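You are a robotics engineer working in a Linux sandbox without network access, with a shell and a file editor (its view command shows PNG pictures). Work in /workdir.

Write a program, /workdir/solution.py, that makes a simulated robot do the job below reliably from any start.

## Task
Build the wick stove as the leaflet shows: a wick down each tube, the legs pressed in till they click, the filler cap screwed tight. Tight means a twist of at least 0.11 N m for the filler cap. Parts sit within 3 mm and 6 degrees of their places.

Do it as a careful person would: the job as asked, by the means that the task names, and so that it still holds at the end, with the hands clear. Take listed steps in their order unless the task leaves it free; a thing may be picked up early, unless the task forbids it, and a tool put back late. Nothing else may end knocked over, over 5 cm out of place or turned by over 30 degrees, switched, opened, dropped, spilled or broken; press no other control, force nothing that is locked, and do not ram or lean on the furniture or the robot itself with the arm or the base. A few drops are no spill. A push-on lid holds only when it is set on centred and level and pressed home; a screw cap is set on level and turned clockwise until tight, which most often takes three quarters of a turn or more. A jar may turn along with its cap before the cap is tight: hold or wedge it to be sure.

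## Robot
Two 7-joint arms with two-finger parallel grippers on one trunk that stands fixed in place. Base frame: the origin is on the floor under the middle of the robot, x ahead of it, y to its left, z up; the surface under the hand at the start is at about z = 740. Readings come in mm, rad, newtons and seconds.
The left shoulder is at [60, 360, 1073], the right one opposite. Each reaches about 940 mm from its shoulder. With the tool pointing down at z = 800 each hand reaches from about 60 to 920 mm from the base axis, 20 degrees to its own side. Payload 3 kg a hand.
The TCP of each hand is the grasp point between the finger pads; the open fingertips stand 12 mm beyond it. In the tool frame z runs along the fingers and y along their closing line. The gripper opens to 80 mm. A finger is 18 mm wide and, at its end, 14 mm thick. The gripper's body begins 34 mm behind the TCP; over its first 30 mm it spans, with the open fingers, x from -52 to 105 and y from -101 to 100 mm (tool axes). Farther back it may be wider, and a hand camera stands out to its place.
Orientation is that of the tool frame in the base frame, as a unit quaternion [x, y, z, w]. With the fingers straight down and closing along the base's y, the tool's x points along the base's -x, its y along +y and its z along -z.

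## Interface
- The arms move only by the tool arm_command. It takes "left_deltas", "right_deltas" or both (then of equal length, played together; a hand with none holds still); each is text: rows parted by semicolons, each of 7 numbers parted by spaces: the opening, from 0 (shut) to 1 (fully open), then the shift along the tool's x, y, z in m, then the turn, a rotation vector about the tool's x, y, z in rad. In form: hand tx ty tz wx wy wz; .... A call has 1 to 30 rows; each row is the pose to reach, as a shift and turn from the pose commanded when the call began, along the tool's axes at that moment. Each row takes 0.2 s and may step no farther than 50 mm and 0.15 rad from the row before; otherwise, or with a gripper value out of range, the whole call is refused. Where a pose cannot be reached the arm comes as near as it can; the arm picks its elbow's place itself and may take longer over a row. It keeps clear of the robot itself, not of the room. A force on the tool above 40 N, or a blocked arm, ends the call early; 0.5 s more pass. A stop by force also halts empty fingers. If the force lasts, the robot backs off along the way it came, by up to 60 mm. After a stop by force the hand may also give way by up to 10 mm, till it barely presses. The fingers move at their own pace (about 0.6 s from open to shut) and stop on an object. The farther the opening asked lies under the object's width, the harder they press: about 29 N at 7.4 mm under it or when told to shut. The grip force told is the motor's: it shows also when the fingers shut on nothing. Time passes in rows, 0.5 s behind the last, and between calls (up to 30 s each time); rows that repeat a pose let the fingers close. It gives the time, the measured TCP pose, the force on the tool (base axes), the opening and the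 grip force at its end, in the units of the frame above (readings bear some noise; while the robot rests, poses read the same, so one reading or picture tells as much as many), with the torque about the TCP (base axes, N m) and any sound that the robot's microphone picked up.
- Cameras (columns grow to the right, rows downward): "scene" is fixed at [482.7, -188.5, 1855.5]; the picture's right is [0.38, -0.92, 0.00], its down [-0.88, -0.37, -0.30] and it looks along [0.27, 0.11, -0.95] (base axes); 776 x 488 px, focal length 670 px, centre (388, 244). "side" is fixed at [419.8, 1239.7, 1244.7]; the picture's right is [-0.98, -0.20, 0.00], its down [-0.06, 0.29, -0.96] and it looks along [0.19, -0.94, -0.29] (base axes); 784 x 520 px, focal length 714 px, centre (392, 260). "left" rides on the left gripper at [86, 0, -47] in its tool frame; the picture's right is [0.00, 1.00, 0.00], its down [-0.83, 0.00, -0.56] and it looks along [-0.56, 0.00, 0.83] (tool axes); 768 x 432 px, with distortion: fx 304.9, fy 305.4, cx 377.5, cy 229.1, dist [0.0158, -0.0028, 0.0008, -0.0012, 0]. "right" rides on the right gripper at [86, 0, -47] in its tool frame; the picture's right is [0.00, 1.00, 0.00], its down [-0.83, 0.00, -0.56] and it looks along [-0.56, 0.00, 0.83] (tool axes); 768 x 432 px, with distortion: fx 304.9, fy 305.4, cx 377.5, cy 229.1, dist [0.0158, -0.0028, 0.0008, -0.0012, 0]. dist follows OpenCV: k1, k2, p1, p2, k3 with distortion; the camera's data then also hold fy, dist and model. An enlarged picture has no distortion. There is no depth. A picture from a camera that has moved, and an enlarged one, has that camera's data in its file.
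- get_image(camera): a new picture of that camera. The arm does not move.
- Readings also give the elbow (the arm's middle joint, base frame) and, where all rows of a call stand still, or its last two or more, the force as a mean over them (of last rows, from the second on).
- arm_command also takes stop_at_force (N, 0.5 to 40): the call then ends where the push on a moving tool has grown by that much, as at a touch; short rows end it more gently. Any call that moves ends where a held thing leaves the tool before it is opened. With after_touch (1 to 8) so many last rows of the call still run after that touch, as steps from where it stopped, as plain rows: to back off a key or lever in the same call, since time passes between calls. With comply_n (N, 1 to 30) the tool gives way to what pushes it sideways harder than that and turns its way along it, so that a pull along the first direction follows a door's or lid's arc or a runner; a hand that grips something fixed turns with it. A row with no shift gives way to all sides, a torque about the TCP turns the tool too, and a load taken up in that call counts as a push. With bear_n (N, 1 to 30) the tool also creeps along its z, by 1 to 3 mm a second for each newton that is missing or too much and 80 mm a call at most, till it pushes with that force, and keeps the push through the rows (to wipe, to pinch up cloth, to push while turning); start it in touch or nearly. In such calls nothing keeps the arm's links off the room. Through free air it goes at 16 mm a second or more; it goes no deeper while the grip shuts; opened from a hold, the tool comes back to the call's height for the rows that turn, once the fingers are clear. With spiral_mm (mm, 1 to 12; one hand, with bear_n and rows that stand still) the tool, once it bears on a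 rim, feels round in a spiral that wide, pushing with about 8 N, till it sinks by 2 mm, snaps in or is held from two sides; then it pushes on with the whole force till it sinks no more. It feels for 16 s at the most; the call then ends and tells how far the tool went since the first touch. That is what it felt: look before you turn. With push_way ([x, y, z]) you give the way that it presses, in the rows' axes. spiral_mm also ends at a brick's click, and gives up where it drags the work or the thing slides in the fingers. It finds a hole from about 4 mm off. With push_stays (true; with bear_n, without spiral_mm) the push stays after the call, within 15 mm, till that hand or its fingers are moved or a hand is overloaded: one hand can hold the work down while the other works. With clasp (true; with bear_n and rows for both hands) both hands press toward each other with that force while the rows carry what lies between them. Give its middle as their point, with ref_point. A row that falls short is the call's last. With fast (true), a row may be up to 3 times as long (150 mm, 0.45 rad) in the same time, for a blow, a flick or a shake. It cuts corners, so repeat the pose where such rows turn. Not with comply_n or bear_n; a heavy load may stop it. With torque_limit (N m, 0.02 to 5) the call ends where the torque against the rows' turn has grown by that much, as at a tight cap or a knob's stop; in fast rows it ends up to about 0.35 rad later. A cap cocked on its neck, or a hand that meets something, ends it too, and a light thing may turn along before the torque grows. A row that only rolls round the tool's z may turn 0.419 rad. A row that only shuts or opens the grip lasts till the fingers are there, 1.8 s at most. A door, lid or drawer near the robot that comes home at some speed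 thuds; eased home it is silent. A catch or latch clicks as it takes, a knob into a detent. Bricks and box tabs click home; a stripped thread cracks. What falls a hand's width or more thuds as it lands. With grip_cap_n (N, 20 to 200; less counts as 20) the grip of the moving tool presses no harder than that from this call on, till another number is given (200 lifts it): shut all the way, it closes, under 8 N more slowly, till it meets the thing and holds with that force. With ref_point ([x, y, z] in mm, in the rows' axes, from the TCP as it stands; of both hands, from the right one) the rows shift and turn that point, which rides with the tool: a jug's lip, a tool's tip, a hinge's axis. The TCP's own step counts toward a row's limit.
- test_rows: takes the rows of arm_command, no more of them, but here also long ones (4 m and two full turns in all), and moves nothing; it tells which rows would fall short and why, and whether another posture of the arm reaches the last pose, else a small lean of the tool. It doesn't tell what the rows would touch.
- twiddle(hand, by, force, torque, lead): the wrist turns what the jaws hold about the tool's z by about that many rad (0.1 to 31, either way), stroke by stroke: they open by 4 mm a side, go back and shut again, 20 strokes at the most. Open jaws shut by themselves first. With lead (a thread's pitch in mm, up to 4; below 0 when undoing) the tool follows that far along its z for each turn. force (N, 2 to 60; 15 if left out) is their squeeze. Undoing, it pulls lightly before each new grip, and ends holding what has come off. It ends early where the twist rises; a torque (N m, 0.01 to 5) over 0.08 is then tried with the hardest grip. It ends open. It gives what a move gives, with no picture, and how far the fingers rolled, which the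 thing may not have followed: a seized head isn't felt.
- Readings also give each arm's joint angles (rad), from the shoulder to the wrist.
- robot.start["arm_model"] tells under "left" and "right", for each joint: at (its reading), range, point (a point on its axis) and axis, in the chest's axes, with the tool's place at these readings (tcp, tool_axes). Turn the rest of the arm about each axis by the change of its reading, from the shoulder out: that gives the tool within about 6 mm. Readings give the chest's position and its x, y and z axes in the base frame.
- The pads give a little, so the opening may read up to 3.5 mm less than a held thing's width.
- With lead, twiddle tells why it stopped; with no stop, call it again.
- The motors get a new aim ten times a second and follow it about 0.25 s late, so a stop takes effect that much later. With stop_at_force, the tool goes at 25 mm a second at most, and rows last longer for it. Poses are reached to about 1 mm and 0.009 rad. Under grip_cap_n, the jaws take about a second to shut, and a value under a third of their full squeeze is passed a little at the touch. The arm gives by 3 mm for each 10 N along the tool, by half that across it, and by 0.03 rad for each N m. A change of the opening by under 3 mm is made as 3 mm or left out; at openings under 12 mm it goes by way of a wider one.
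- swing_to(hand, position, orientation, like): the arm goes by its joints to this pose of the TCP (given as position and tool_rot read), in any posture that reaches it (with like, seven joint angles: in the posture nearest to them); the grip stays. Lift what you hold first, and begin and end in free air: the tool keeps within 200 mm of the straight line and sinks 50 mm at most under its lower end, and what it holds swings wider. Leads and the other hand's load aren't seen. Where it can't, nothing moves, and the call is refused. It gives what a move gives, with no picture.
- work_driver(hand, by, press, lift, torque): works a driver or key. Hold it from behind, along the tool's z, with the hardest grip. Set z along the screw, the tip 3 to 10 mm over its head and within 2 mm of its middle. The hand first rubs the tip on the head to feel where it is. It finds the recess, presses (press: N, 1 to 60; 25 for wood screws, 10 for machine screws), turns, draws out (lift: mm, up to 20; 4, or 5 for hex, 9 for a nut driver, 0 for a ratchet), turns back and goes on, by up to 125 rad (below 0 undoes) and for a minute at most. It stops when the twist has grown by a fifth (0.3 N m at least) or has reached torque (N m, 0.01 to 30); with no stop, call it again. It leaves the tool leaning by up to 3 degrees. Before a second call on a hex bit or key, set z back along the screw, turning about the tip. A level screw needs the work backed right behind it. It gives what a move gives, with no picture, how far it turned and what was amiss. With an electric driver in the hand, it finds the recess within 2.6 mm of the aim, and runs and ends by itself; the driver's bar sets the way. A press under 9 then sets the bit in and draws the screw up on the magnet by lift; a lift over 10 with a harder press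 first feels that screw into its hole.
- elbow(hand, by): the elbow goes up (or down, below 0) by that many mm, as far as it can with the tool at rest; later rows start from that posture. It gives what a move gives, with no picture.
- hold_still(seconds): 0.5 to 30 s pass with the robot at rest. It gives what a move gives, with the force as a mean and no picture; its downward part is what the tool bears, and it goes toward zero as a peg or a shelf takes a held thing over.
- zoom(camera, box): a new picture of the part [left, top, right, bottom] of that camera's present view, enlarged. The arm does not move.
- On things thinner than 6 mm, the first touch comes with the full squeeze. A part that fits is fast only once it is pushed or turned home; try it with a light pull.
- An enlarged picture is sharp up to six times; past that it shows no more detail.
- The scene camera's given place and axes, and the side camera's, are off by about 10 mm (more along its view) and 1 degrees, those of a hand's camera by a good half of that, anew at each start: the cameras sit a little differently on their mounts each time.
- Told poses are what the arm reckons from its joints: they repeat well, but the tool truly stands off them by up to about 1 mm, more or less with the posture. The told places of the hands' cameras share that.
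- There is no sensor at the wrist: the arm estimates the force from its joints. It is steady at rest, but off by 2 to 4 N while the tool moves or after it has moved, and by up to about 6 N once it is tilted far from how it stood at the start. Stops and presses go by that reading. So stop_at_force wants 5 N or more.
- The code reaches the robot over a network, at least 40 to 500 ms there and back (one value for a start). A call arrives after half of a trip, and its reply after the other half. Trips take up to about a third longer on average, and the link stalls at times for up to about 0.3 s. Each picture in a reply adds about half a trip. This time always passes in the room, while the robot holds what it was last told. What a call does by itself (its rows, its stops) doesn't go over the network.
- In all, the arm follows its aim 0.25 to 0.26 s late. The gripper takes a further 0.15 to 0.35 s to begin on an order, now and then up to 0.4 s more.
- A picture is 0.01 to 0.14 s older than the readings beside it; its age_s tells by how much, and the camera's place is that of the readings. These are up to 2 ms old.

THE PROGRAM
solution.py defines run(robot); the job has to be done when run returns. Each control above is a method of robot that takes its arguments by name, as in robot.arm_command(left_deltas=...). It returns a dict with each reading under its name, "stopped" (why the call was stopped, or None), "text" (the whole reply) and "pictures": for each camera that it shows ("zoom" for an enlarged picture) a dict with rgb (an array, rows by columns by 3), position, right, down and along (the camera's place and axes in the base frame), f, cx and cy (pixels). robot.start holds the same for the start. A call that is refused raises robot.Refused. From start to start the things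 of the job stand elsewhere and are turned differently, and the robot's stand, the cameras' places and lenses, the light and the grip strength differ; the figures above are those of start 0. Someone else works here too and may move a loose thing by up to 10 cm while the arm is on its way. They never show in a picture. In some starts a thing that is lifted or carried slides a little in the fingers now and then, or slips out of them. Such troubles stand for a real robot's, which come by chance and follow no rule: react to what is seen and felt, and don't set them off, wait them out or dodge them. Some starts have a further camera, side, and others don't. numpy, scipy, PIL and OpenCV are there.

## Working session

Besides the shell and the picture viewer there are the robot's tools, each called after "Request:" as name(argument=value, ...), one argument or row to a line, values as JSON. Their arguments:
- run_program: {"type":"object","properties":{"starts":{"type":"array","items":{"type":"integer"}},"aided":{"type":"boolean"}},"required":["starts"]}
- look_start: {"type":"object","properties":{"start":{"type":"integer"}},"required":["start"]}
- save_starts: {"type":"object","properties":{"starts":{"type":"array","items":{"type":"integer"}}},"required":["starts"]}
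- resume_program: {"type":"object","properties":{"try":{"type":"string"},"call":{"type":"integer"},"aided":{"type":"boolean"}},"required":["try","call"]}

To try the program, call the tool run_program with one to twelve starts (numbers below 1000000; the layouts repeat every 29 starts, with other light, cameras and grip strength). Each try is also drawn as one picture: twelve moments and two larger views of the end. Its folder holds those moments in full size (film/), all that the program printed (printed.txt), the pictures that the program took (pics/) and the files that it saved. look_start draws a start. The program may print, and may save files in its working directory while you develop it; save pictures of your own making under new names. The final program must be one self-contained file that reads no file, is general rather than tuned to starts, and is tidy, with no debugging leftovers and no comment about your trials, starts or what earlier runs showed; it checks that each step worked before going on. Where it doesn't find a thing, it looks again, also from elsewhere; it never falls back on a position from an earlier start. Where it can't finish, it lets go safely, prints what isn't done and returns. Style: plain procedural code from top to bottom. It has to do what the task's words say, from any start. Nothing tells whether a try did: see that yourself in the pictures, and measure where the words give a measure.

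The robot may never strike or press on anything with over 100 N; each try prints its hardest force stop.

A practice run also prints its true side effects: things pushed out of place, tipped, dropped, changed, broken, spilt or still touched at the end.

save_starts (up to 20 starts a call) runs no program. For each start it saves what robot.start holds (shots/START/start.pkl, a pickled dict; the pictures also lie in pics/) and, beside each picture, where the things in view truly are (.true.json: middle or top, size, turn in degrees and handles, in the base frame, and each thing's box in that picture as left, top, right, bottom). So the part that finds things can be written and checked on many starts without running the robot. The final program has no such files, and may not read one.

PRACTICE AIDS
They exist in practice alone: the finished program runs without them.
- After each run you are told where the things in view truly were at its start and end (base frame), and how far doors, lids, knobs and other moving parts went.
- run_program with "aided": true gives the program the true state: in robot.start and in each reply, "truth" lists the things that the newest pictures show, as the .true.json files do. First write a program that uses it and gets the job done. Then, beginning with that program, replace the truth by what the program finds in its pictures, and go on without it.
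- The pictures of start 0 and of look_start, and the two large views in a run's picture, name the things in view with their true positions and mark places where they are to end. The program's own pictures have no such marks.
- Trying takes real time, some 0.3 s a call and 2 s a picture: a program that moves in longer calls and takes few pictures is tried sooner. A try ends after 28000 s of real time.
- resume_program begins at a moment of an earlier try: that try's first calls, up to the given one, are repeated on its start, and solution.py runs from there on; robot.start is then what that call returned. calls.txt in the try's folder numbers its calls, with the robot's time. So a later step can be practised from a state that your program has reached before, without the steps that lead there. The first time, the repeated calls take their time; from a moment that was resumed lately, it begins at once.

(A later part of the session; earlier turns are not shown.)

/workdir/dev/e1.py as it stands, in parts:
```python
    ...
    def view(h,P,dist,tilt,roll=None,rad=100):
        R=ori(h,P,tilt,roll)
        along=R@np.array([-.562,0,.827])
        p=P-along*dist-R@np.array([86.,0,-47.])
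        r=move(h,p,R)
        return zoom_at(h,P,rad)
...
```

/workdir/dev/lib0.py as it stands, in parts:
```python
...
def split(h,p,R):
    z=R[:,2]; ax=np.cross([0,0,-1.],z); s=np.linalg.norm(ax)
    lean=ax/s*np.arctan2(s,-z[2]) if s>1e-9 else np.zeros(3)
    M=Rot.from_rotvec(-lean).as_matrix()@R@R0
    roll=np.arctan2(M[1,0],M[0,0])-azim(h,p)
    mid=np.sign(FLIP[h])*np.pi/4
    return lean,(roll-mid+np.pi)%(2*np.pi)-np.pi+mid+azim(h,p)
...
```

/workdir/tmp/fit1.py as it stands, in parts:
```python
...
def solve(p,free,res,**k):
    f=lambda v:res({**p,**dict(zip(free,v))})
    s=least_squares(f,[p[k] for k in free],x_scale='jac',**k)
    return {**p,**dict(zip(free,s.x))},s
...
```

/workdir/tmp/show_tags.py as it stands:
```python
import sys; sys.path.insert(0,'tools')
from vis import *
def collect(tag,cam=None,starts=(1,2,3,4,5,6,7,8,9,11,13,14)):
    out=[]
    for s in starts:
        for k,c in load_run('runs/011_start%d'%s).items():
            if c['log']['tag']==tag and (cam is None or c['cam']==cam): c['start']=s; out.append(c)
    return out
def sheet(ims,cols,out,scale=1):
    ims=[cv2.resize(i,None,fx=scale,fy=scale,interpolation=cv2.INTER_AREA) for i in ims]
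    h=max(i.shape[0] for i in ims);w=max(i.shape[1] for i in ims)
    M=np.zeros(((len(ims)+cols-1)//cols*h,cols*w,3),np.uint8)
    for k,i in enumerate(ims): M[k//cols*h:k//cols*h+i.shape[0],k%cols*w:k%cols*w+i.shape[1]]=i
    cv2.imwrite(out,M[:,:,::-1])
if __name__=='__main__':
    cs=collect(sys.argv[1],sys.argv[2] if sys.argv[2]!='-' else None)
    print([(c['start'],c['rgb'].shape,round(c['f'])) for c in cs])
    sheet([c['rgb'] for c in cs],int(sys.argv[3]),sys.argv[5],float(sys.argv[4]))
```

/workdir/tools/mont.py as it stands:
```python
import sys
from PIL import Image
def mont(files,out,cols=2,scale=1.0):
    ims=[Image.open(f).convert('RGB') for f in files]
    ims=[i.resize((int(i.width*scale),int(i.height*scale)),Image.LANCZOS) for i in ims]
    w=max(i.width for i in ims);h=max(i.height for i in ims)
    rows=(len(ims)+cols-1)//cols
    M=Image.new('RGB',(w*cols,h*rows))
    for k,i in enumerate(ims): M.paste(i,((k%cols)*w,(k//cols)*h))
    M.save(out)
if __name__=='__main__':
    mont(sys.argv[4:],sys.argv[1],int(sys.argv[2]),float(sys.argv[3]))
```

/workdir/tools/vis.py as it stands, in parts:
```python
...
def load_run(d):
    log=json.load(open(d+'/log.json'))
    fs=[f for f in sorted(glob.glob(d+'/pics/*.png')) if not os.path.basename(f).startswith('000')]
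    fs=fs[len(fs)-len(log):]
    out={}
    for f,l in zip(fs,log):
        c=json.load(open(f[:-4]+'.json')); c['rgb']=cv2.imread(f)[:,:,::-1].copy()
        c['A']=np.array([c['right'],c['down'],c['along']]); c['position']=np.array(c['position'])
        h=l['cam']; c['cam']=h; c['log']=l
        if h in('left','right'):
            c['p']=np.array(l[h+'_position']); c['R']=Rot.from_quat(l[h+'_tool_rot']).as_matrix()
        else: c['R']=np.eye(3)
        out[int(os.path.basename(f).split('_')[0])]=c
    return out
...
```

View /workdir/tmp/a.png

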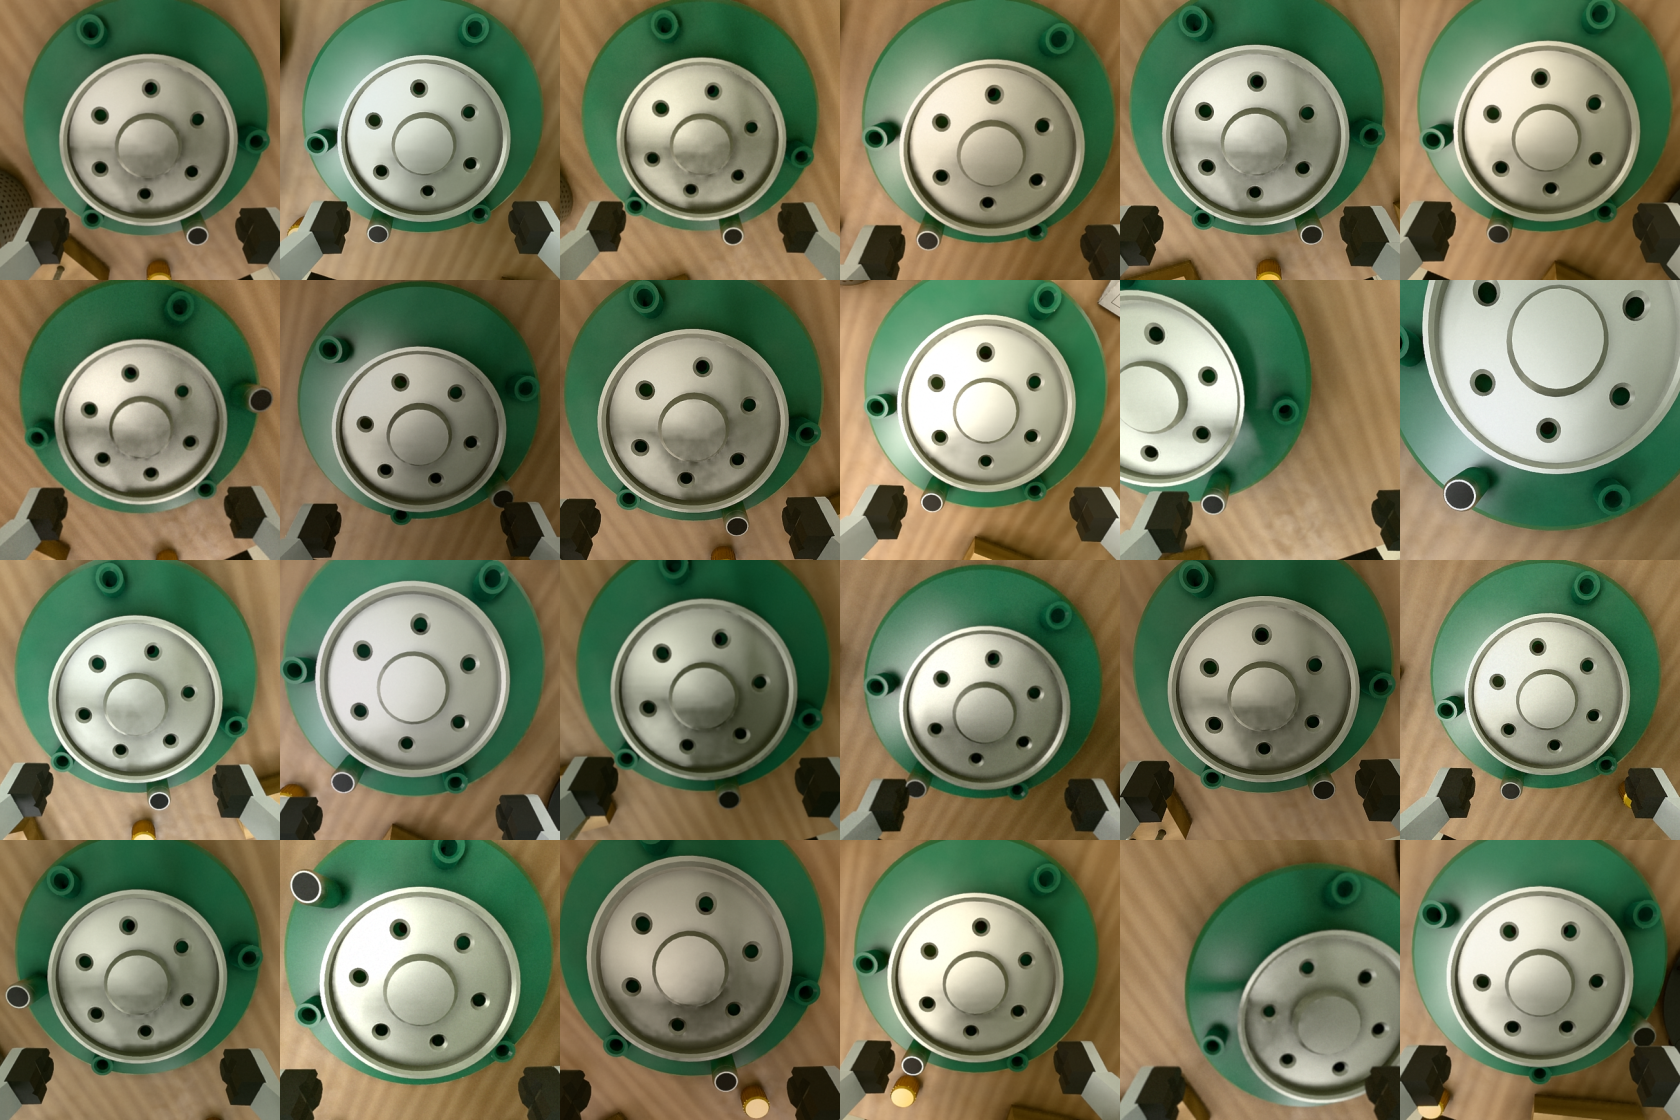

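```bash
mkdir -p /workdir/src && cd /workdir && cat > src/a_geom.py <<'E'
import cv2
import numpy as np
from scipy.spatial.transform import Rotation

TABLE = 740.0
UP = np.array([0.0, 0.0, 1.0])


def frame(position=(0, 0, 0), turn=(0, 0, 0)):
    pose = np.eye(4)
    pose[:3, :3] = Rotation.from_rotvec(turn).as_matrix()
    pose[:3, 3] = position
    return pose


def upright(x=0, y=0, z=0, yaw=0):
    return frame((x, y, z), (0, 0, yaw))


def inverse(pose):
    return np.linalg.inv(pose)


def apply(pose, points):
    return np.asarray(points) @ pose[:3, :3].T + pose[:3, 3]


def yaw_of(pose):
    return np.arctan2(pose[1, 0], pose[0, 0])


def turn_of(pose):
    return Rotation.from_matrix(pose[:3, :3]).as_rotvec()


def length(vectors):
    return np.linalg.norm(vectors, axis=-1)


def unit(vectors):
    return vectors / (length(vectors)[..., None] + 1e-9)


def polar(radius, degrees):
    return radius * np.cos(np.radians(degrees)), radius * np.sin(np.radians(degrees))


def circle(x, y, z, radius):
    a = np.linspace(0, 2 * np.pi, int(8 * np.sqrt(radius)), endpoint=False)
    return np.c_[x + radius * np.cos(a), y + radius * np.sin(a), z + 0 * a, -np.sin(a), np.cos(a), 0 * a, 0 * a]


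def line(start, end, aside=0.0):
    way = np.subtract(end, start)
    count = int(2 * np.sqrt(length(way)))
    along = (np.arange(count) + 0.5) / count
    return np.c_[start + along[:, None] * way, np.tile([*unit(way), aside], (count, 1))]


def flanks(x, y, radius, bottom, top):
    return np.vstack([line((x, y, bottom), (x, y, top), side * radius) for side in (1, -1)])


def rectangle(x, y, z):
    corners = [(x, y, z), (-x, y, z), (-x, -y, z), (x, -y, z)]
    return np.vstack([line(corners[i - 1], corners[i]) for i in range(4)])
E
cat > tmp/core0.py <<'E'
exec(open('/workdir/src/a_geom.py').read())
import json,glob,os,time
def make_view(c,mount=None):
    cam=np.eye(4); cam[:3,:3]=Rotation.from_matrix(np.array([c['right'],c['down'],c['along']]).T).as_matrix(); cam[:3,3]=c['position']
    if mount is not None: cam=cam@mount
    r,g,b=cv2.split(np.log(c['rgb'].astype(np.float32)+20))
    return dict(camera=cam,f=c['f'],centre=np.array([c['cx'],c['cy']]),tones=cv2.merge([(r+g+b)/3,1.5*(r-g),1.2*(g-b)]),rgb=c['rgb'])
def project(view,edges,pose):
    M=(inverse(view['camera'])@pose).astype(np.float32); edges=edges.astype(np.float32)
    R=M[...,:3,:3].swapaxes(-1,-2)
    P=edges[:,:3]@R+M[...,None,:3,3]; T=edges[:,3:6]@R
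    P=P+unit(np.cross(P,T))*edges[:,6:]
    return P[...,:2]/P[...,2:]*view['f']+view['centre'].astype(np.float32),unit(np.cross(P,T)[...,:2]),P
def sample(image,px):
    return cv2.remap(image,px.astype(np.float32),None,cv2.INTER_LINEAR,borderMode=cv2.BORDER_REPLICATE)
def edge_offsets(view,px,n,reach):
    reach=max(reach,2.0); blur=max(.8,reach/8)
    tones=cv2.GaussianBlur(view['tones'],(0,0),blur)
    d=np.linspace(-reach,reach,33); t=n[:,::-1]*[1,-1]
    Q=px[:,None]+n[:,None]*d[:,None]
    across=length(sample(tones,Q+n[:,None]*blur*.7)-sample(tones,Q-n[:,None]*blur*.7))
    along=length(sample(tones,Q+t[:,None]*blur*.7)-sample(tones,Q-t[:,None]*blur*.7))
    mid=across[:,1:-1]
    peak=(mid>=across[:,:-2])&(mid>across[:,2:])&(mid>.03)&(mid>1.7*along[:,1:-1])
    j=np.argmax(peak*np.sqrt(mid)*np.exp(-(d[1:-1]/reach)**2),1); i=np.arange(len(px))
    a,b,c=across[i,j],across[i,j+1],across[i,j+2]
    return d[j+1]+(d[1]-d[0])*.5*(a-c)/np.minimum(a-2*b+c,-1e-6)*peak[i,j],peak[i,j]
def behind(eye,P,tubes):
    hid=np.zeros(len(P),bool); D=eye-P; a=(D[:,:2]**2).sum(1)+1e-9; L=length(D)
    for x,y,r,z0,z1 in tubes:
        o=P[:,:2]-(x,y); b=(o*D[:,:2]).sum(1); q=b*b-a*((o*o).sum(1)-(r-.3)**2)
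        for s in(1,-1):
            t=(-b+s*np.sqrt(np.maximum(q,0)))/a; z=P[:,2]+t*D[:,2]
            hid|=(q>0)&(t*L>.5)&(t<1)&(z>z0)&(z<z1)
    return hid
def visible(view,edges,tubes,pose):
    px,n,P=project(view,edges,pose); M=inverse(pose)@view['camera']
    h,w=view['tones'].shape[:2]
    return (px>3).all(1)&(px<[w-4,h-4]).all(1)&~behind(M[:3,3],apply(M,P),tubes)
def refine(view,edges,tubes,pose,sigma,reaches=(4,2.5,1.5,1,.8)):
    """pose perturbed in own frame"""
    x=np.zeros(6); sigma=np.array(sigma,float)+1e-9; start=pose
    for reach in reaches:
        e=edges[visible(view,edges,tubes,pose)]
        if len(e)<8: return pose,0,None
        px,n,P=project(view,e,pose); scale=view['f']/P[:,2].mean()
        off,ok=edge_offsets(view,px,n,reach*scale)
        N=np.c_[n,-(n*P[:,:2]).sum(1)/P[:,2]]*view['f']/P[:,2:]
        M=inverse(pose)@view['camera']; N=N@M[:3,:3].T; J=np.c_[N,np.cross(apply(M,P),N)]
        tol=max(.7,reach*scale/3); step=np.zeros(6)
        for _ in range(5):
            w=ok/(tol**2+(off-J@step)**2)
            H=J.T@(J*w[:,None])
            step=np.linalg.solve(H+np.diag(sigma**-2),J.T@(w*off)-x/sigma**2)
        x+=step; pose=pose@frame(step[:3],step[3:])
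    return pose,np.mean(ok&(abs(off-J@step)<max(1.0,.5*scale))),H
def field(view,blur):
    tones=cv2.GaussianBlur(view['tones'],(0,0),max(.8,blur/2)); k=max(.8,blur/2)/8
    gx=cv2.Sobel(tones,-1,1,0,scale=k); gy=cv2.Sobel(tones,-1,0,1,scale=k)
    xx,yy,xy=(gx*gx).sum(2),(gy*gy).sum(2),(gx*gy).sum(2)
    F=cv2.GaussianBlur(cv2.merge([xx-yy,2*xy])/(xx+yy+.025**2)[...,None],(0,0),blur/2)
    F[[0,-1]]=0;F[:,[0,-1]]=0
    return F
def agreement(view,F,edges,poses):
    out=[]
    for i in range(0,len(poses),4000):
        px,n,_=project(view,edges,poses[i:i+4000]); s=sample(F,px)
        out.append((s[...,0]*(n[...,0]**2-n[...,1]**2)+s[...,1]*2*n[...,0]*n[...,1]).mean(1))
    return np.concatenate(out)
def grid(pose,span,step,yaws):
    s=np.arange(-np.ceil(span/step),np.ceil(span/step)+1)*step
    G=np.tile(np.array([upright(yaw=a)@pose for a in yaws])[None,None],(len(s),len(s),1,1,1)).astype(np.float32)
    G[...,0,3]=pose[0,3]+s[:,None,None];G[...,1,3]=pose[1,3]+s[None,:,None]
    return G.reshape(-1,4,4)
def overlay(view,edges,tubes,pose,img=None,s=1,col=(255,0,255)):
    if img is None: img=cv2.resize(view['rgb'],None,fx=s,fy=s,interpolation=cv2.INTER_CUBIC)
    px,n,_=project(view,edges[visible(view,edges,tubes,pose)],pose)
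    for p,m in zip((px+.5)*s-.5,n):
        t=np.array([m[1],-m[0]])*1.5
        cv2.line(img,tuple(np.round((p-t)*16).astype(int).tolist()),tuple(np.round((p+t)*16).astype(int).tolist()),col,1,cv2.LINE_AA,4)
    return img
E
cat > tmp/cal1.py <<'E'
import sys; sys.path.insert(0,'tools'); sys.path.insert(0,'tmp')
from vis import load_run
from core0 import *
import pickle
from scipy.optimize import least_squares
D=dict(zr=103,Ro=62.4,Ri=59.7,zb=104,rb=21,rh=41,zf=95,rc=6.5,ri=4.5,zi=93,rs=95,zs=69.5,rso=10.6,rsi=5.8,zsi=67.5,rsc=8,rn=97,zn=86,rnd=8.5,Rt=119,zt=42,Rt2=112,zt2=50)
def tank(D):
    g=type('G',(),D); E=[circle(0,0,g.zr,g.Ro),circle(0,0,g.zr,g.Ri),circle(0,0,g.zb,g.rb)]
    tubes=[(0,0,g.Ro,50,g.zr),(0,0,23.6,95,g.zb-2.5)]
    for k in range(6):
        x,y=polar(g.rh,30+60*k); E+=[circle(x,y,g.zf,g.rc),circle(x,y,g.zi,g.ri)]
    for k in range(3):
        x,y=polar(g.rs,60+120*k); E+=[circle(x,y,g.zs,g.rso),circle(x,y,g.zs,g.rsc),circle(x,y,g.zsi,g.rsi)]
    E+=[circle(g.rn,0,g.zn,g.rnd),circle(0,0,g.zt,g.Rt),circle(0,0,g.zt2,g.Rt2)]
    return np.vstack(E),tubes
def tpose(t): return upright(*t['centre'][:2],t['foot_top_z'][0],np.radians(t['yaw']))
if __name__=='__main__':
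  E,TU=tank(D); out=[]
  for s in (1,2,3,4,5,7,8,9,11,13,6,14):
    V=load_run('runs/011_start%d'%s)
    for h in('left','right'):
        rec=[]
        for c in V.values():
            if c['cam']!=h or not (c['log']['tag'].startswith('cal') or c['log']['tag']=='survey'): continue
            v=make_view(c); T0=tpose([t for t in c['log']['truth'] if t['name']=='stove tank'][0])@upright(yaw=-np.pi/2)
            sc=v['f']/project(v,E,T0)[2][:,2].mean()
            F=field(v,3*sc); G=np.concatenate([grid(upright(z=z)@T0,24,3,[0]) for z in range(-15,16,5)])
            a=agreement(v,F,E[::3],G); T=G[a.argmax()].astype(float)
            T,sup,H=refine(v,E,TU,T,[20,20,20,.02,.02,.1])
            rec.append(dict(c=c,T=T,T0=T0,sup=sup))
        print(s,h,[(np.round(r['T'][:3,3]-r['T0'][:3,3]).astype(int).tolist(),round(float(r['sup']),2)) for r in rec])
        out.append((s,h,rec))
  pickle.dump(out,open('tmp/cal1.pkl','wb'))
E
time python tmp/cal1.py
```

```text
1 left [([-1, -5, -2], 0.74), ([-3, -5, -4], 0.85), ([-4, -4, -5], 0.85), ([3, -5, -3], 0.79), ([5, 4, -4], 0.8)]
1 right [([4, -1, -5], 0.81), ([3, -1, -9], 0.92), ([1, -1, -9], 0.89), ([-5, 1, -9], 0.89), ([0, 5, -9], 0.87)]
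2 left [([1, 1, -18], 0.72), ([2, -1, -19], 0.85), ([-3, 1, -18], 0.84), ([-4, -9, -16], 0.78), ([8, -4, -16], 0.82)]
2 right [([-6, -10, 2], 0.75), ([-2, -9, 2], 0.89), ([-1, -9, 3], 0.85), ([-8, 0, 4], 0.82), ([0, 8, 4], 0.83)]
3 left [([4, 3, 3], 0.83), ([6, 1, 2], 0.91), ([6, 2, 1], 0.87), ([-2, 5, -1], 0.86), ([-5, -3, 0], 0.87)]
3 right [([11, -3, 5], 0.75), ([7, 1, 3], 0.89), ([8, 0, 0], 0.86), ([2, -9, -2], 0.84), ([-7, -3, -1], 0.85)]
4 left [([4, 3, -10], 0.65), ([0, 0, -11], 0.86), ([-2, 1, -11], 0.82), ([-2, -3, -9], 0.74), ([5, -1, -10], 0.74)]
4 right [([-7, 0, -6], 0.79), ([-5, -1, -7], 0.92), ([-7, -2, -5], 0.9), ([-3, 9, -3], 0.85), ([9, 3, -2], 0.85)]
5 left [([0, 10, 4], 0.84), ([2, 7, 5], 0.91), ([3, 6, 5], 0.88), ([-6, 4, 4], 0.86), ([-4, -6, 5], 0.88)]
5 right [([10, -6, 0], 0.82), ([9, -1, 0], 0.89), ([8, -1, -2], 0.9), ([-2, -7, -5], 0.84), ([-8, 2, -4], 0.86)]
7 left [([0, 7, -9], 0.75), ([4, 5, -9], 0.89), ([1, 5, -9], 0.89), ([-7, -4, -8], 0.83), ([2, -8, -8], 0.84)]
7 right [([-2, 6, 6], 0.75), ([-2, 5, 3], 0.89), ([-2, 5, 2], 0.88), ([7, 1, 3], 0.8), ([1, -8, 2], 0.84)]
8 left [([7, -4, 4], 0.67), ([6, -6, 1], 0.82), ([7, -5, -1], 0.83), ([7, 8, -4], 0.76), ([-5, 8, -4], 0.8)]
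8 right [([-7, -4, -7], 0.67), ([-5, -6, -8], 0.84), ([-6, -6, -7], 0.83), ([-7, 9, -4], 0.76), ([9, 8, -3], 0.74)]
9 left [([10, -3, 7], 0.84), ([6, -5, 4], 0.91), ([7, -5, 2], 0.89), ([5, 8, 0], 0.87), ([-7, 5, 0], 0.89)]
9 right [([0, -8, -11], 0.84), ([4, -5, -9], 0.91), ([2, -6, -10], 0.92), ([-7, 2, -9], 0.87), ([1, 8, -8], 0.86)]
11 left [([1, 2, 1], 0.78), ([1, 1, -2], 0.91), ([2, 2, -3], 0.89), ([-2, 1, -3], 0.86), ([-2, -1, -3], 0.81)]
11 right [([-5, 3, 16], 0.75), ([-4, 1, 13], 0.88), ([0, 2, 12], 0.87), ([3, -5, 12], 0.84), ([-6, -5, 11], 0.83)]
13 left [([12, 12, 14], 0.8), ([10, 5, 17], 0.93), ([12, 2, 16], 0.88), ([0, 17, 10], 0.85), ([-16, 0, 11], 0.83)]
13 right [([3, 4, -7], 0.76), ([2, 5, -8], 0.92), ([0, 4, -8], 0.86), ([2, 4, -8], 0.87), ([3, -2, -8], 0.85)]
6 left [([5, -8, 6], 0.74), ([0, -9, 5], 0.87), ([-3, -14, 3], 0.89), ([8, 3, 3], 0.86), ([-4, 10, 1], 0.77)]
6 right [([0, -13, -2], 0.83), ([5, -8, 4], 0.91), ([6, -6, 3], 0.93), ([-7, -5, 1], 0.85), ([-9, 7, 4], 0.78)]
14 left [([0, -4, 8], 0.56), ([0, -5, 6], 0.77), ([2, -6, 5], 0.67), ([8, 4, 4], 0.63), ([-3, 9, 4], 0.74)]
14 right [([1, 0, 3], 0.75), ([1, 1, 3], 0.89), ([3, 2, 2], 0.86), ([0, -4, 0], 0.86), ([-4, -1, 0], 0.82)]
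real	0m27.513s
user	0m26.022s
sys	0m2.069s
```

```bash
cd /workdir && cat > tmp/cal2.py <<'E'
import sys; sys.path.insert(0,'tools'); sys.path.insert(0,'tmp')
from cal1 import *
np.set_printoptions(precision=2,suppress=True,linewidth=200)
out=[o for o in pickle.load(open('tmp/cal1.pkl','rb')) if not(o[0] in(6,14) and o[1]=='left')]
def observe(D,out):
    E,TU=tank(D)
    for s,h,rec in out:
        for r in rec:
            v=r['v']=make_view(r['c']); r['T'],r['sup'],r['H']=refine(v,E,TU,r['T'],[20,20,20,.05,.05,.1],(1.5,1,.8))
            vis=visible(v,E,TU,r['T']); px,n,P=project(v,E,r['T']); off,ok=edge_offsets(v,px,n,1.0*v['f']/P[:,2].mean())
            r['obs']=(vis&ok,px+n*off[:,None],n); r['vis']=vis; r['off']=off/(v['f']/P[:,2]); r['ok']=ok
def proj64(v,E,T,fs=1):
    P=apply(inverse(v['camera'])@T,E[:,:3]); return P[:,:2]/P[:,2:]*v['f']*fs+v['centre']
def res(r,E,T,fs=1):
    ok,u,n=r['obs']; return ((proj64(r['v'],E,T,fs)-u)*n).sum(1)[ok]
keys=[k for k in D if k not in('rh','zb')]
for it in range(4):
    observe(D,out); E,_=tank(D); Es=[tank({**D,k:D[k]+1e-4})[0] for k in keys]
    HH=np.eye(len(keys));gg=np.zeros(len(keys))
    for s,h,rec in out:
        for r in rec[1:]:
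            r0=res(r,E,r['T']); w=1/(.5**2+r0**2)
            A=np.array([(res(r,e,r['T'])-r0)/1e-4 for e in Es]).T
            B=np.array([(res(r,E,r['T']@frame(d[:3],d[3:]))-r0)/1e-5 for d in np.eye(6)*1e-5]).T
            A,B,r0=A*np.sqrt(w)[:,None],B*np.sqrt(w)[:,None],r0*np.sqrt(w)
            Q=np.linalg.qr(B)[0]; A=A-Q@(Q.T@A); HH+=A.T@A; gg-=A.T@r0
    for k,d in zip(keys,np.linalg.solve(HH,gg)): D[k]+=1.3*d
    print({k:round(float(v),2) for k,v in D.items()})
observe(D,out);E,_=tank(D)
for s,h,rec in out:
    fs=[]
    for r in rec[2:]:
        q=least_squares(lambda x:res(r,E,r['T']@frame(x[:3],x[3:6]/100),1+x[6]/100),np.zeros(7),loss='cauchy',f_scale=.5); fs.append(q.x[6])
    def f(x):
        T=rec[0]['T0']@upright(x[6],x[7],x[9],x[8]/100)@upright(z=95); o=[]
        for r in rec:
            C=r['v']['camera']; d=inverse(T)@C@frame(x[:3],x[3:6]/1000)@inverse(C)@r['T']@upright(z=95)
            o+=[*d[:3,3],*turn_of(d)*200]
        return np.array(o)
    q=least_squares(f,np.zeros(10)); print(s,h,'f%',np.array(fs),'m',q.x,'rms',q.fun.reshape(-1,6).std(0))
E
time python tmp/cal2.py
```

```text
{'zr': 103.08, 'Ro': 62.63, 'Ri': 59.86, 'zb': 104.0, 'rb': 21.02, 'rh': 41.0, 'zf': 95.4, 'rc': 6.44, 'ri': 4.3, 'zi': 93.01, 'rs': 94.98, 'zs': 69.91, 'rso': 10.52, 'rsi': 5.69, 'zsi': 68.0, 'rsc': 7.79, 'rn': 97.17, 'zn': 85.92, 'rnd': 8.49, 'Rt': 119.44, 'zt': 41.82, 'Rt2': 112.91, 'zt2': 49.67}
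{'zr': 103.07, 'Ro': 62.66, 'Ri': 59.89, 'zb': 104.0, 'rb': 21.02, 'rh': 41.0, 'zf': 95.46, 'rc': 6.43, 'ri': 4.27, 'zi': 93.05, 'rs': 94.96, 'zs': 69.99, 'rso': 10.5, 'rsi': 5.66, 'zsi': 68.12, 'rsc': 7.76, 'rn': 97.04, 'zn': 85.55, 'rnd': 8.33, 'Rt': 119.52, 'zt': 41.76, 'Rt2': 113.0, 'zt2': 49.74}
{'zr': 103.07, 'Ro': 62.66, 'Ri': 59.9, 'zb': 104.0, 'rb': 21.02, 'rh': 41.0, 'zf': 95.49, 'rc': 6.42, 'ri': 4.26, 'zi': 93.06, 'rs': 94.96, 'zs': 70.01, 'rso': 10.49, 'rsi': 5.65, 'zsi': 68.17, 'rsc': 7.76, 'rn': 97.0, 'zn': 85.37, 'rnd': 8.27, 'Rt': 119.55, 'zt': 41.73, 'Rt2': 113.03, 'zt2': 49.77}
{'zr': 103.08, 'Ro': 62.66, 'Ri': 59.9, 'zb': 104.0, 'rb': 21.02, 'rh': 41.0, 'zf': 95.49, 'rc': 6.42, 'ri': 4.26, 'zi': 93.07, 'rs': 94.96, 'zs': 70.02, 'rso': 10.49, 'rsi': 5.65, 'zsi': 68.18, 'rsc': 7.76, 'rn': 96.99, 'zn': 85.33, 'rnd': 8.26, 'Rt': 119.56, 'zt': 41.72, 'Rt2': 113.03, 'zt2': 49.77}
1 left f% [-0.13 -0.25 -0.06] m [-4.46  0.57 -5.05  1.86 -4.58  2.49  0.31 -0.03 -0.8  -0.04] rms [0.12 0.19 0.36 0.25 0.22 0.1 ]
1 right f% [0.11 0.13 0.06] m [-4.85  2.5  -7.69 -0.66  7.23 -8.69  0.85 -1.07 -0.11 -1.47] rms [0.3  0.47 0.39 0.28 0.1  0.21]
2 left f% [-0.24 -0.19 -0.39] m [ -1.69   0.07 -19.71  -6.34   6.    -6.88  -0.04   0.06   0.47   0.34] rms [0.1  0.22 0.3  0.15 0.18 0.1 ]
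2 right f% [-0.06 -0.1  -0.1 ] m [-6.47 -3.69  0.81  6.26 -3.05  2.85 -0.24  0.41  0.6   0.19] rms [0.1  0.21 0.11 0.12 0.09 0.1 ]
3 left f% [0.22 0.02 0.1 ] m [ 4.32  2.71  1.54 -3.86 -0.44 -2.91 -0.19  0.76  0.34 -0.23] rms [0.12 0.21 0.4  0.15 0.18 0.03]
3 right f% [ 0.03 -0.01 -0.11] m [-2.8   5.25  2.15 -6.45  3.41 -9.41 -0.13  0.96  0.37 -0.39] rms [0.19 0.41 0.27 0.15 0.15 0.12]
4 left f% [-0.35 -0.5  -0.55] m [ -2.02  -1.96 -11.36  -9.09   4.33   7.15  -0.83  -0.14  -0.18  -0.5 ] rms [0.16 0.12 0.27 0.4  0.24 0.11]
4 right f% [ 0.12 -0.02  0.03] m [ 0.24 -7.76 -7.25 -5.48  0.93  6.04 -0.59  0.08 -0.03 -0.77] rms [0.19 0.2  0.29 0.04 0.21 0.11]
5 left f% [0.28 0.17 0.17] m [ 3.56 -0.22  4.48  2.51 12.34  4.08  0.1   0.11 -0.05 -0.08] rms [0.18 0.17 0.16 0.15 0.15 0.06]
5 right f% [0.08 0.18 0.06] m [-3.68  7.37 -1.04 -0.14 -4.01 -8.53  0.19 -0.38 -0.1   0.42] rms [0.1  0.14 0.18 0.09 0.13 0.14]
7 left f% [-0.03 -0.06 -0.08] m [  3.26   1.02 -10.82  -0.96  10.2  -11.9    0.06   0.86  -0.88   1.29] rms [0.08 0.14 0.22 0.22 0.22 0.11]
7 right f% [ 0.19  0.2  -0.02] m [ 4.24  0.59  1.17 -2.21  7.03  7.43 -0.26  0.98 -0.93  0.76] rms [0.1  0.22 0.24 0.11 0.13 0.05]
8 left f% [-0.49 -0.47 -0.56] m [-2.3   8.27  1.24 -0.95 -5.79 -2.63 -0.27 -1.15 -0.16 -0.96] rms [0.22 0.15 0.14 0.35 0.34 0.13]
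8 right f% [-0.52 -0.11 -0.33] m [ -4.62  -4.43 -10.4    9.88   7.42  -4.73  -0.6   -0.42  -0.27   0.55] rms [0.08 0.12 0.33 0.08 0.22 0.18]
9 left f% [0.4  0.26 0.36] m [-0.3   6.13  3.7  -5.4  -7.9  11.11 -0.3  -0.07 -0.83 -0.03] rms [0.19 0.11 0.14 0.14 0.26 0.08]
9 right f% [0.21 0.38 0.09] m [-3.95  1.69 -9.49  4.68 -6.52  2.22 -0.28 -0.14 -0.74 -0.74] rms [0.12 0.32 0.25 0.1  0.1  0.07]
11 left f% [ 0.02 -0.08  0.04] m [ 3.62  1.41 -1.92  0.05 -6.43  0.99 -0.19  0.34 -0.78 -1.02] rms [0.24 0.08 0.36 0.06 0.16 0.1 ]
11 right f% [ 0.09 -0.04 -0.08] m [-1.1  -1.08 12.09  2.07 12.19  4.47 -0.48  0.69 -0.54 -0.25] rms [0.08 0.13 0.24 0.15 0.17 0.11]
13 left f% [ 0.02  0.12 -0.13] m [ 4.58  3.68 16.31 -6.59 14.76  9.75 -0.45 -0.2  -0.71  0.17] rms [0.14 0.29 0.14 0.06 0.16 0.08]
13 right f% [ 0.06  0.09 -0.24] m [ 2.83  2.37 -8.57 -1.81  1.83 -6.29 -0.03 -0.49 -0.5  -0.33] rms [0.1  0.15 0.18 0.09 0.09 0.05]
6 right f% [0.37 0.36 0.33] m [ -5.38   2.5    4.77   8.55 -14.9    0.64   0.09  -0.37  -0.52  -1.31] rms [0.08 0.17 0.18 0.09 0.14 0.06]
14 right f% [ 0.07  0.18 -0.16] m [-0.25  4.48  3.38  8.08  0.58 -3.13 -0.27 -0.49 -0.01 -1.52] rms [0.15 0.16 0.25 0.14 0.19 0.09]
real	0m26.643s
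user	0m25.927s
sys	0m0.777s
```

```bash
cd /workdir && ls runs/004_start0/pics runs/005_start10/pics runs/008_start10/pics runs/009_start10/pics | grep png | tr '\n' ' '; python tools/mont.py tmp/a.png 4 0.55 $(ls runs/008_start10/pics/*zoom.png runs/009_start10/pics/*zoom.png runs/005_start10/pics/*zoom.png| head -24)
```

```text
000_left.png 000_right.png 000_scene.png 000_side.png 008_zoom.png 010_side.png 013_side.png 021_zoom.png 024_side.png 026_side.png 029_side.png 031_side.png 040_zoom.png 045_side.png 047_side.png 048_zoom.png 051_side.png 052_right.png 058_side.png 066_side.png 067_zoom.png 068_left.png 071_side.png 000_left.png 000_right.png 000_scene.png 000_side.png 004_side.png 012_side.png 015_right.png 021_right.png 026_right.png 028_side.png 029_zoom.png 033_side.png 037_side.png 040_side.png 044_side.png 048_side.png 051_side.png 055_zoom.png 167_side.png 172_side.png 182_left.png 183_zoom.png 186_left.png 188_left.png 191_left.png 201_left.png 202_zoom.png 204_left.png 207_left.png 210_left.png 220_left.png 221_zoom.png 223_left.png 225_left.png 228_left.png 229_zoom.png 230_side.png 233_side.png 240_left.png 245_left.png 246_side.png 248_side.png 255_left.png 257_left.png 261_left.png 263_zoom.png 264_side.png 272_side.png 275_right.png 276_zoom.png 278_side.png 288_side.png 291_side.png 299_side.png 302_right.png 303_zoom.png 305_side.png 315_side.png 318_side.png 326_side.png 329_right.png 330_zoom.png 332_side.png 342_side.png 345_side.png 347_zoom.png 168_side.png 173_side.png 180_side.png 186_side.png 193_side.png 200_side.png 208_side.png 215_side.png 216_side.png 218_right.png 227_right.png 228_zoom.png 230_side.png 232_side.png 236_side.png 237_right.png 238_zoom.png 
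```

View /workdir/tmp/a.png

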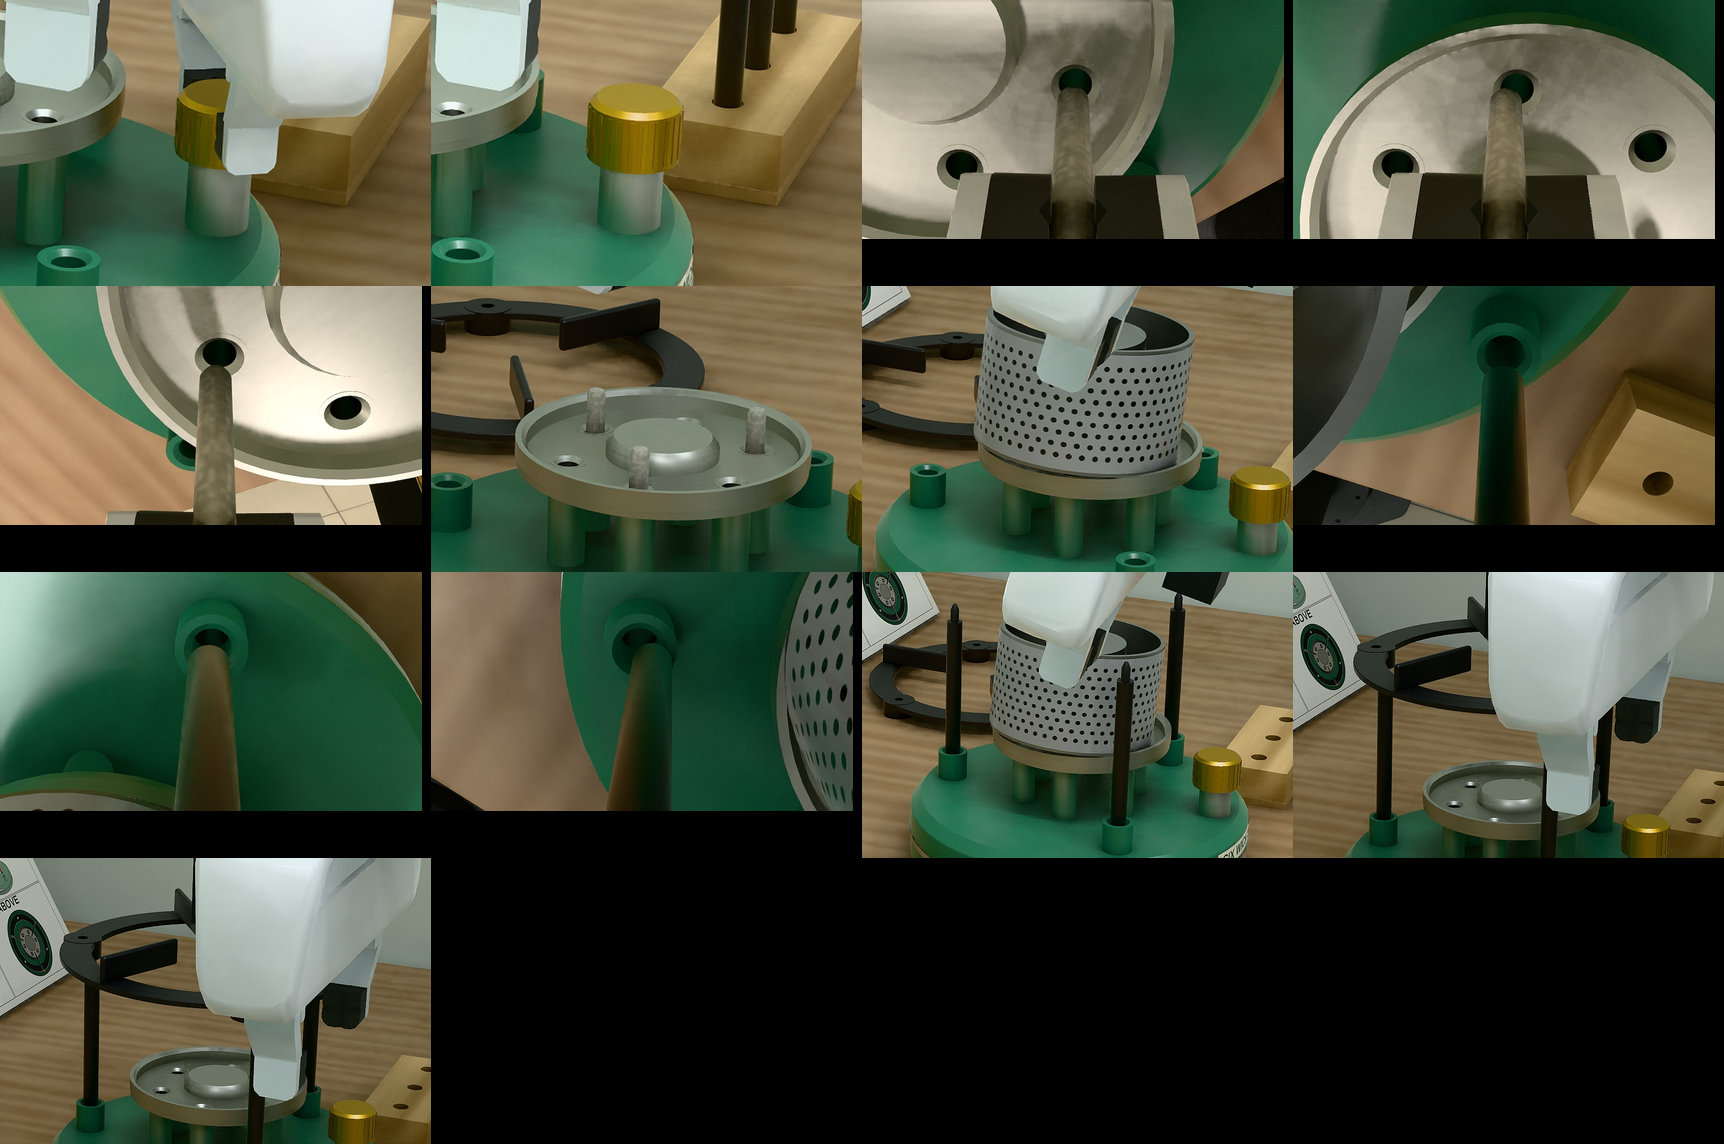

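```bash
cd /workdir && python - <<'E'
s=open('tmp/core0.py').read()
s=s.replace("""    r,g,b=cv2.split(np.log(c['rgb'].astype(np.float32)+20))
""","""    r,g,b=cv2.split(c['rgb'].astype(np.float32)+20)
""")
s=s.replace("""    across=length(sample(tones,Q+n[:,None]*blur*.7)-sample(tones,Q-n[:,None]*blur*.7))
    along=length(sample(tones,Q+t[:,None]*blur*.7)-sample(tones,Q-t[:,None]*blur*.7))
""","""    light=sample(tones,Q)[...,0].mean(1)[:,None]
    across=length(sample(tones,Q+n[:,None]*blur*.7)-sample(tones,Q-n[:,None]*blur*.7))/light
    along=length(sample(tones,Q+t[:,None]*blur*.7)-sample(tones,Q-t[:,None]*blur*.7))/light
""")
s=s.replace("(xx+yy+.025**2)","(xx+yy+(.025*tones[...,0])**2)")
open('tmp/core0.py','w').write(s)
s=open('tmp/cal2.py').read()
s=s.replace("    q=least_squares(f,np.zeros(10)); print(s,h,'f%',np.array(fs),'m',q.x,'rms',q.fun.reshape(-1,6).std(0))",
"    q=least_squares(f,np.zeros(10)); print(s,h,'f%',np.mean(fs).round(2),'z',q.x[9].round(2),'rms',q.fun.std().round(2),end=' | ')\n    q=least_squares(lambda x:f([*x,0]),np.zeros(9)); MM[s,h]=frame(q.x[:3],q.x[3:6]/1000)\npickle.dump(MM,open('tmp/mounts.pkl','wb'))")
s=s.replace("keys=[k","MM={}\nkeys=[k")
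open('tmp/cal2.py','w').write(s)
E
python tmp/cal2.py | tail -2
```

```text
{'zr': 103.06, 'Ro': 62.56, 'Ri': 59.91, 'zb': 104.0, 'rb': 20.99, 'rh': 41.0, 'zf': 95.38, 'rc': 6.47, 'ri': 4.41, 'zi': 93.09, 'rs': 94.97, 'zs': 70.06, 'rso': 10.48, 'rsi': 5.67, 'zsi': 68.12, 'rsc': 7.78, 'rn': 96.98, 'zn': 85.31, 'rnd': 8.34, 'Rt': 119.67, 'zt': 41.75, 'Rt2': 112.93, 'zt2': 50.08}
1 left f% -0.06 z -0.18 rms 0.21 | Traceback (most recent call last):
  File "/workdir/tmp/cal2.py", line 42, in <module>
    q=least_squares(lambda x:f([*x,0]),np.zeros(9)); MM[s,h]=frame(q.x[:3],q.x[3:6]/1000)
    return func(*args, **kwargs)
    vector_fun = VectorFunction(
        fun_wrapped,
    ...<6 lines>...
        workers=workers
    )
    self._update_fun()
    ~~~~~~~~~~~~~~~~^^
    self.f = self.fun_wrapped(xp_copy(self.x))
             ~~~~~~~~~~~~~~~~^^^^^^^^^^^^^^^^^
    return np.atleast_1d(self.fun(x))
                         ~~~~~~~~^^^
    return self.f(x, *self.args, **self.kwargs)
           ~~~~~~^^^^^^^^^^^^^^^^^^^^^^^^^^^^^^
  File "/workdir/tmp/cal2.py", line 42, in <lambda>
    q=least_squares(lambda x:f([*x,0]),np.zeros(9)); MM[s,h]=frame(q.x[:3],q.x[3:6]/1000)
                             ~^^^^^^^^
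  File "/workdir/tmp/cal2.py", line 38, in f
    C=r['v']['camera']; d=inverse(T)@C@frame(x[:3],x[3:6]/1000)@inverse(C)@r['T']@upright(z=95)
                                                   ~~~~~~^~~~~
TypeError: unsupported operand type(s) for /: 'list' and 'int'
```

```bash
cd /workdir && python - <<'E'
import sys; sys.path.insert(0,'tmp')
from show_tags import *
def g(i,p=.6): return (255*(i/255.)**p).astype(np.uint8)
a=collect('pan ring')[4]['rgb']; b=collect('leg block')[4]['rgb']; c=collect('wick block')[4]['rgb']
d=cv2.imread('runs/009_start10/pics/227_right.png')[:,:,::-1]
up=lambda i:cv2.resize(i[:330,110:690],None,fx=1.5,fy=1.5,interpolation=cv2.INTER_CUBIC)
sheet([up(g(a)),up(g(b)),up(c),g(d)],2,'tmp/a.png')
E
```

```text
(no output)
```

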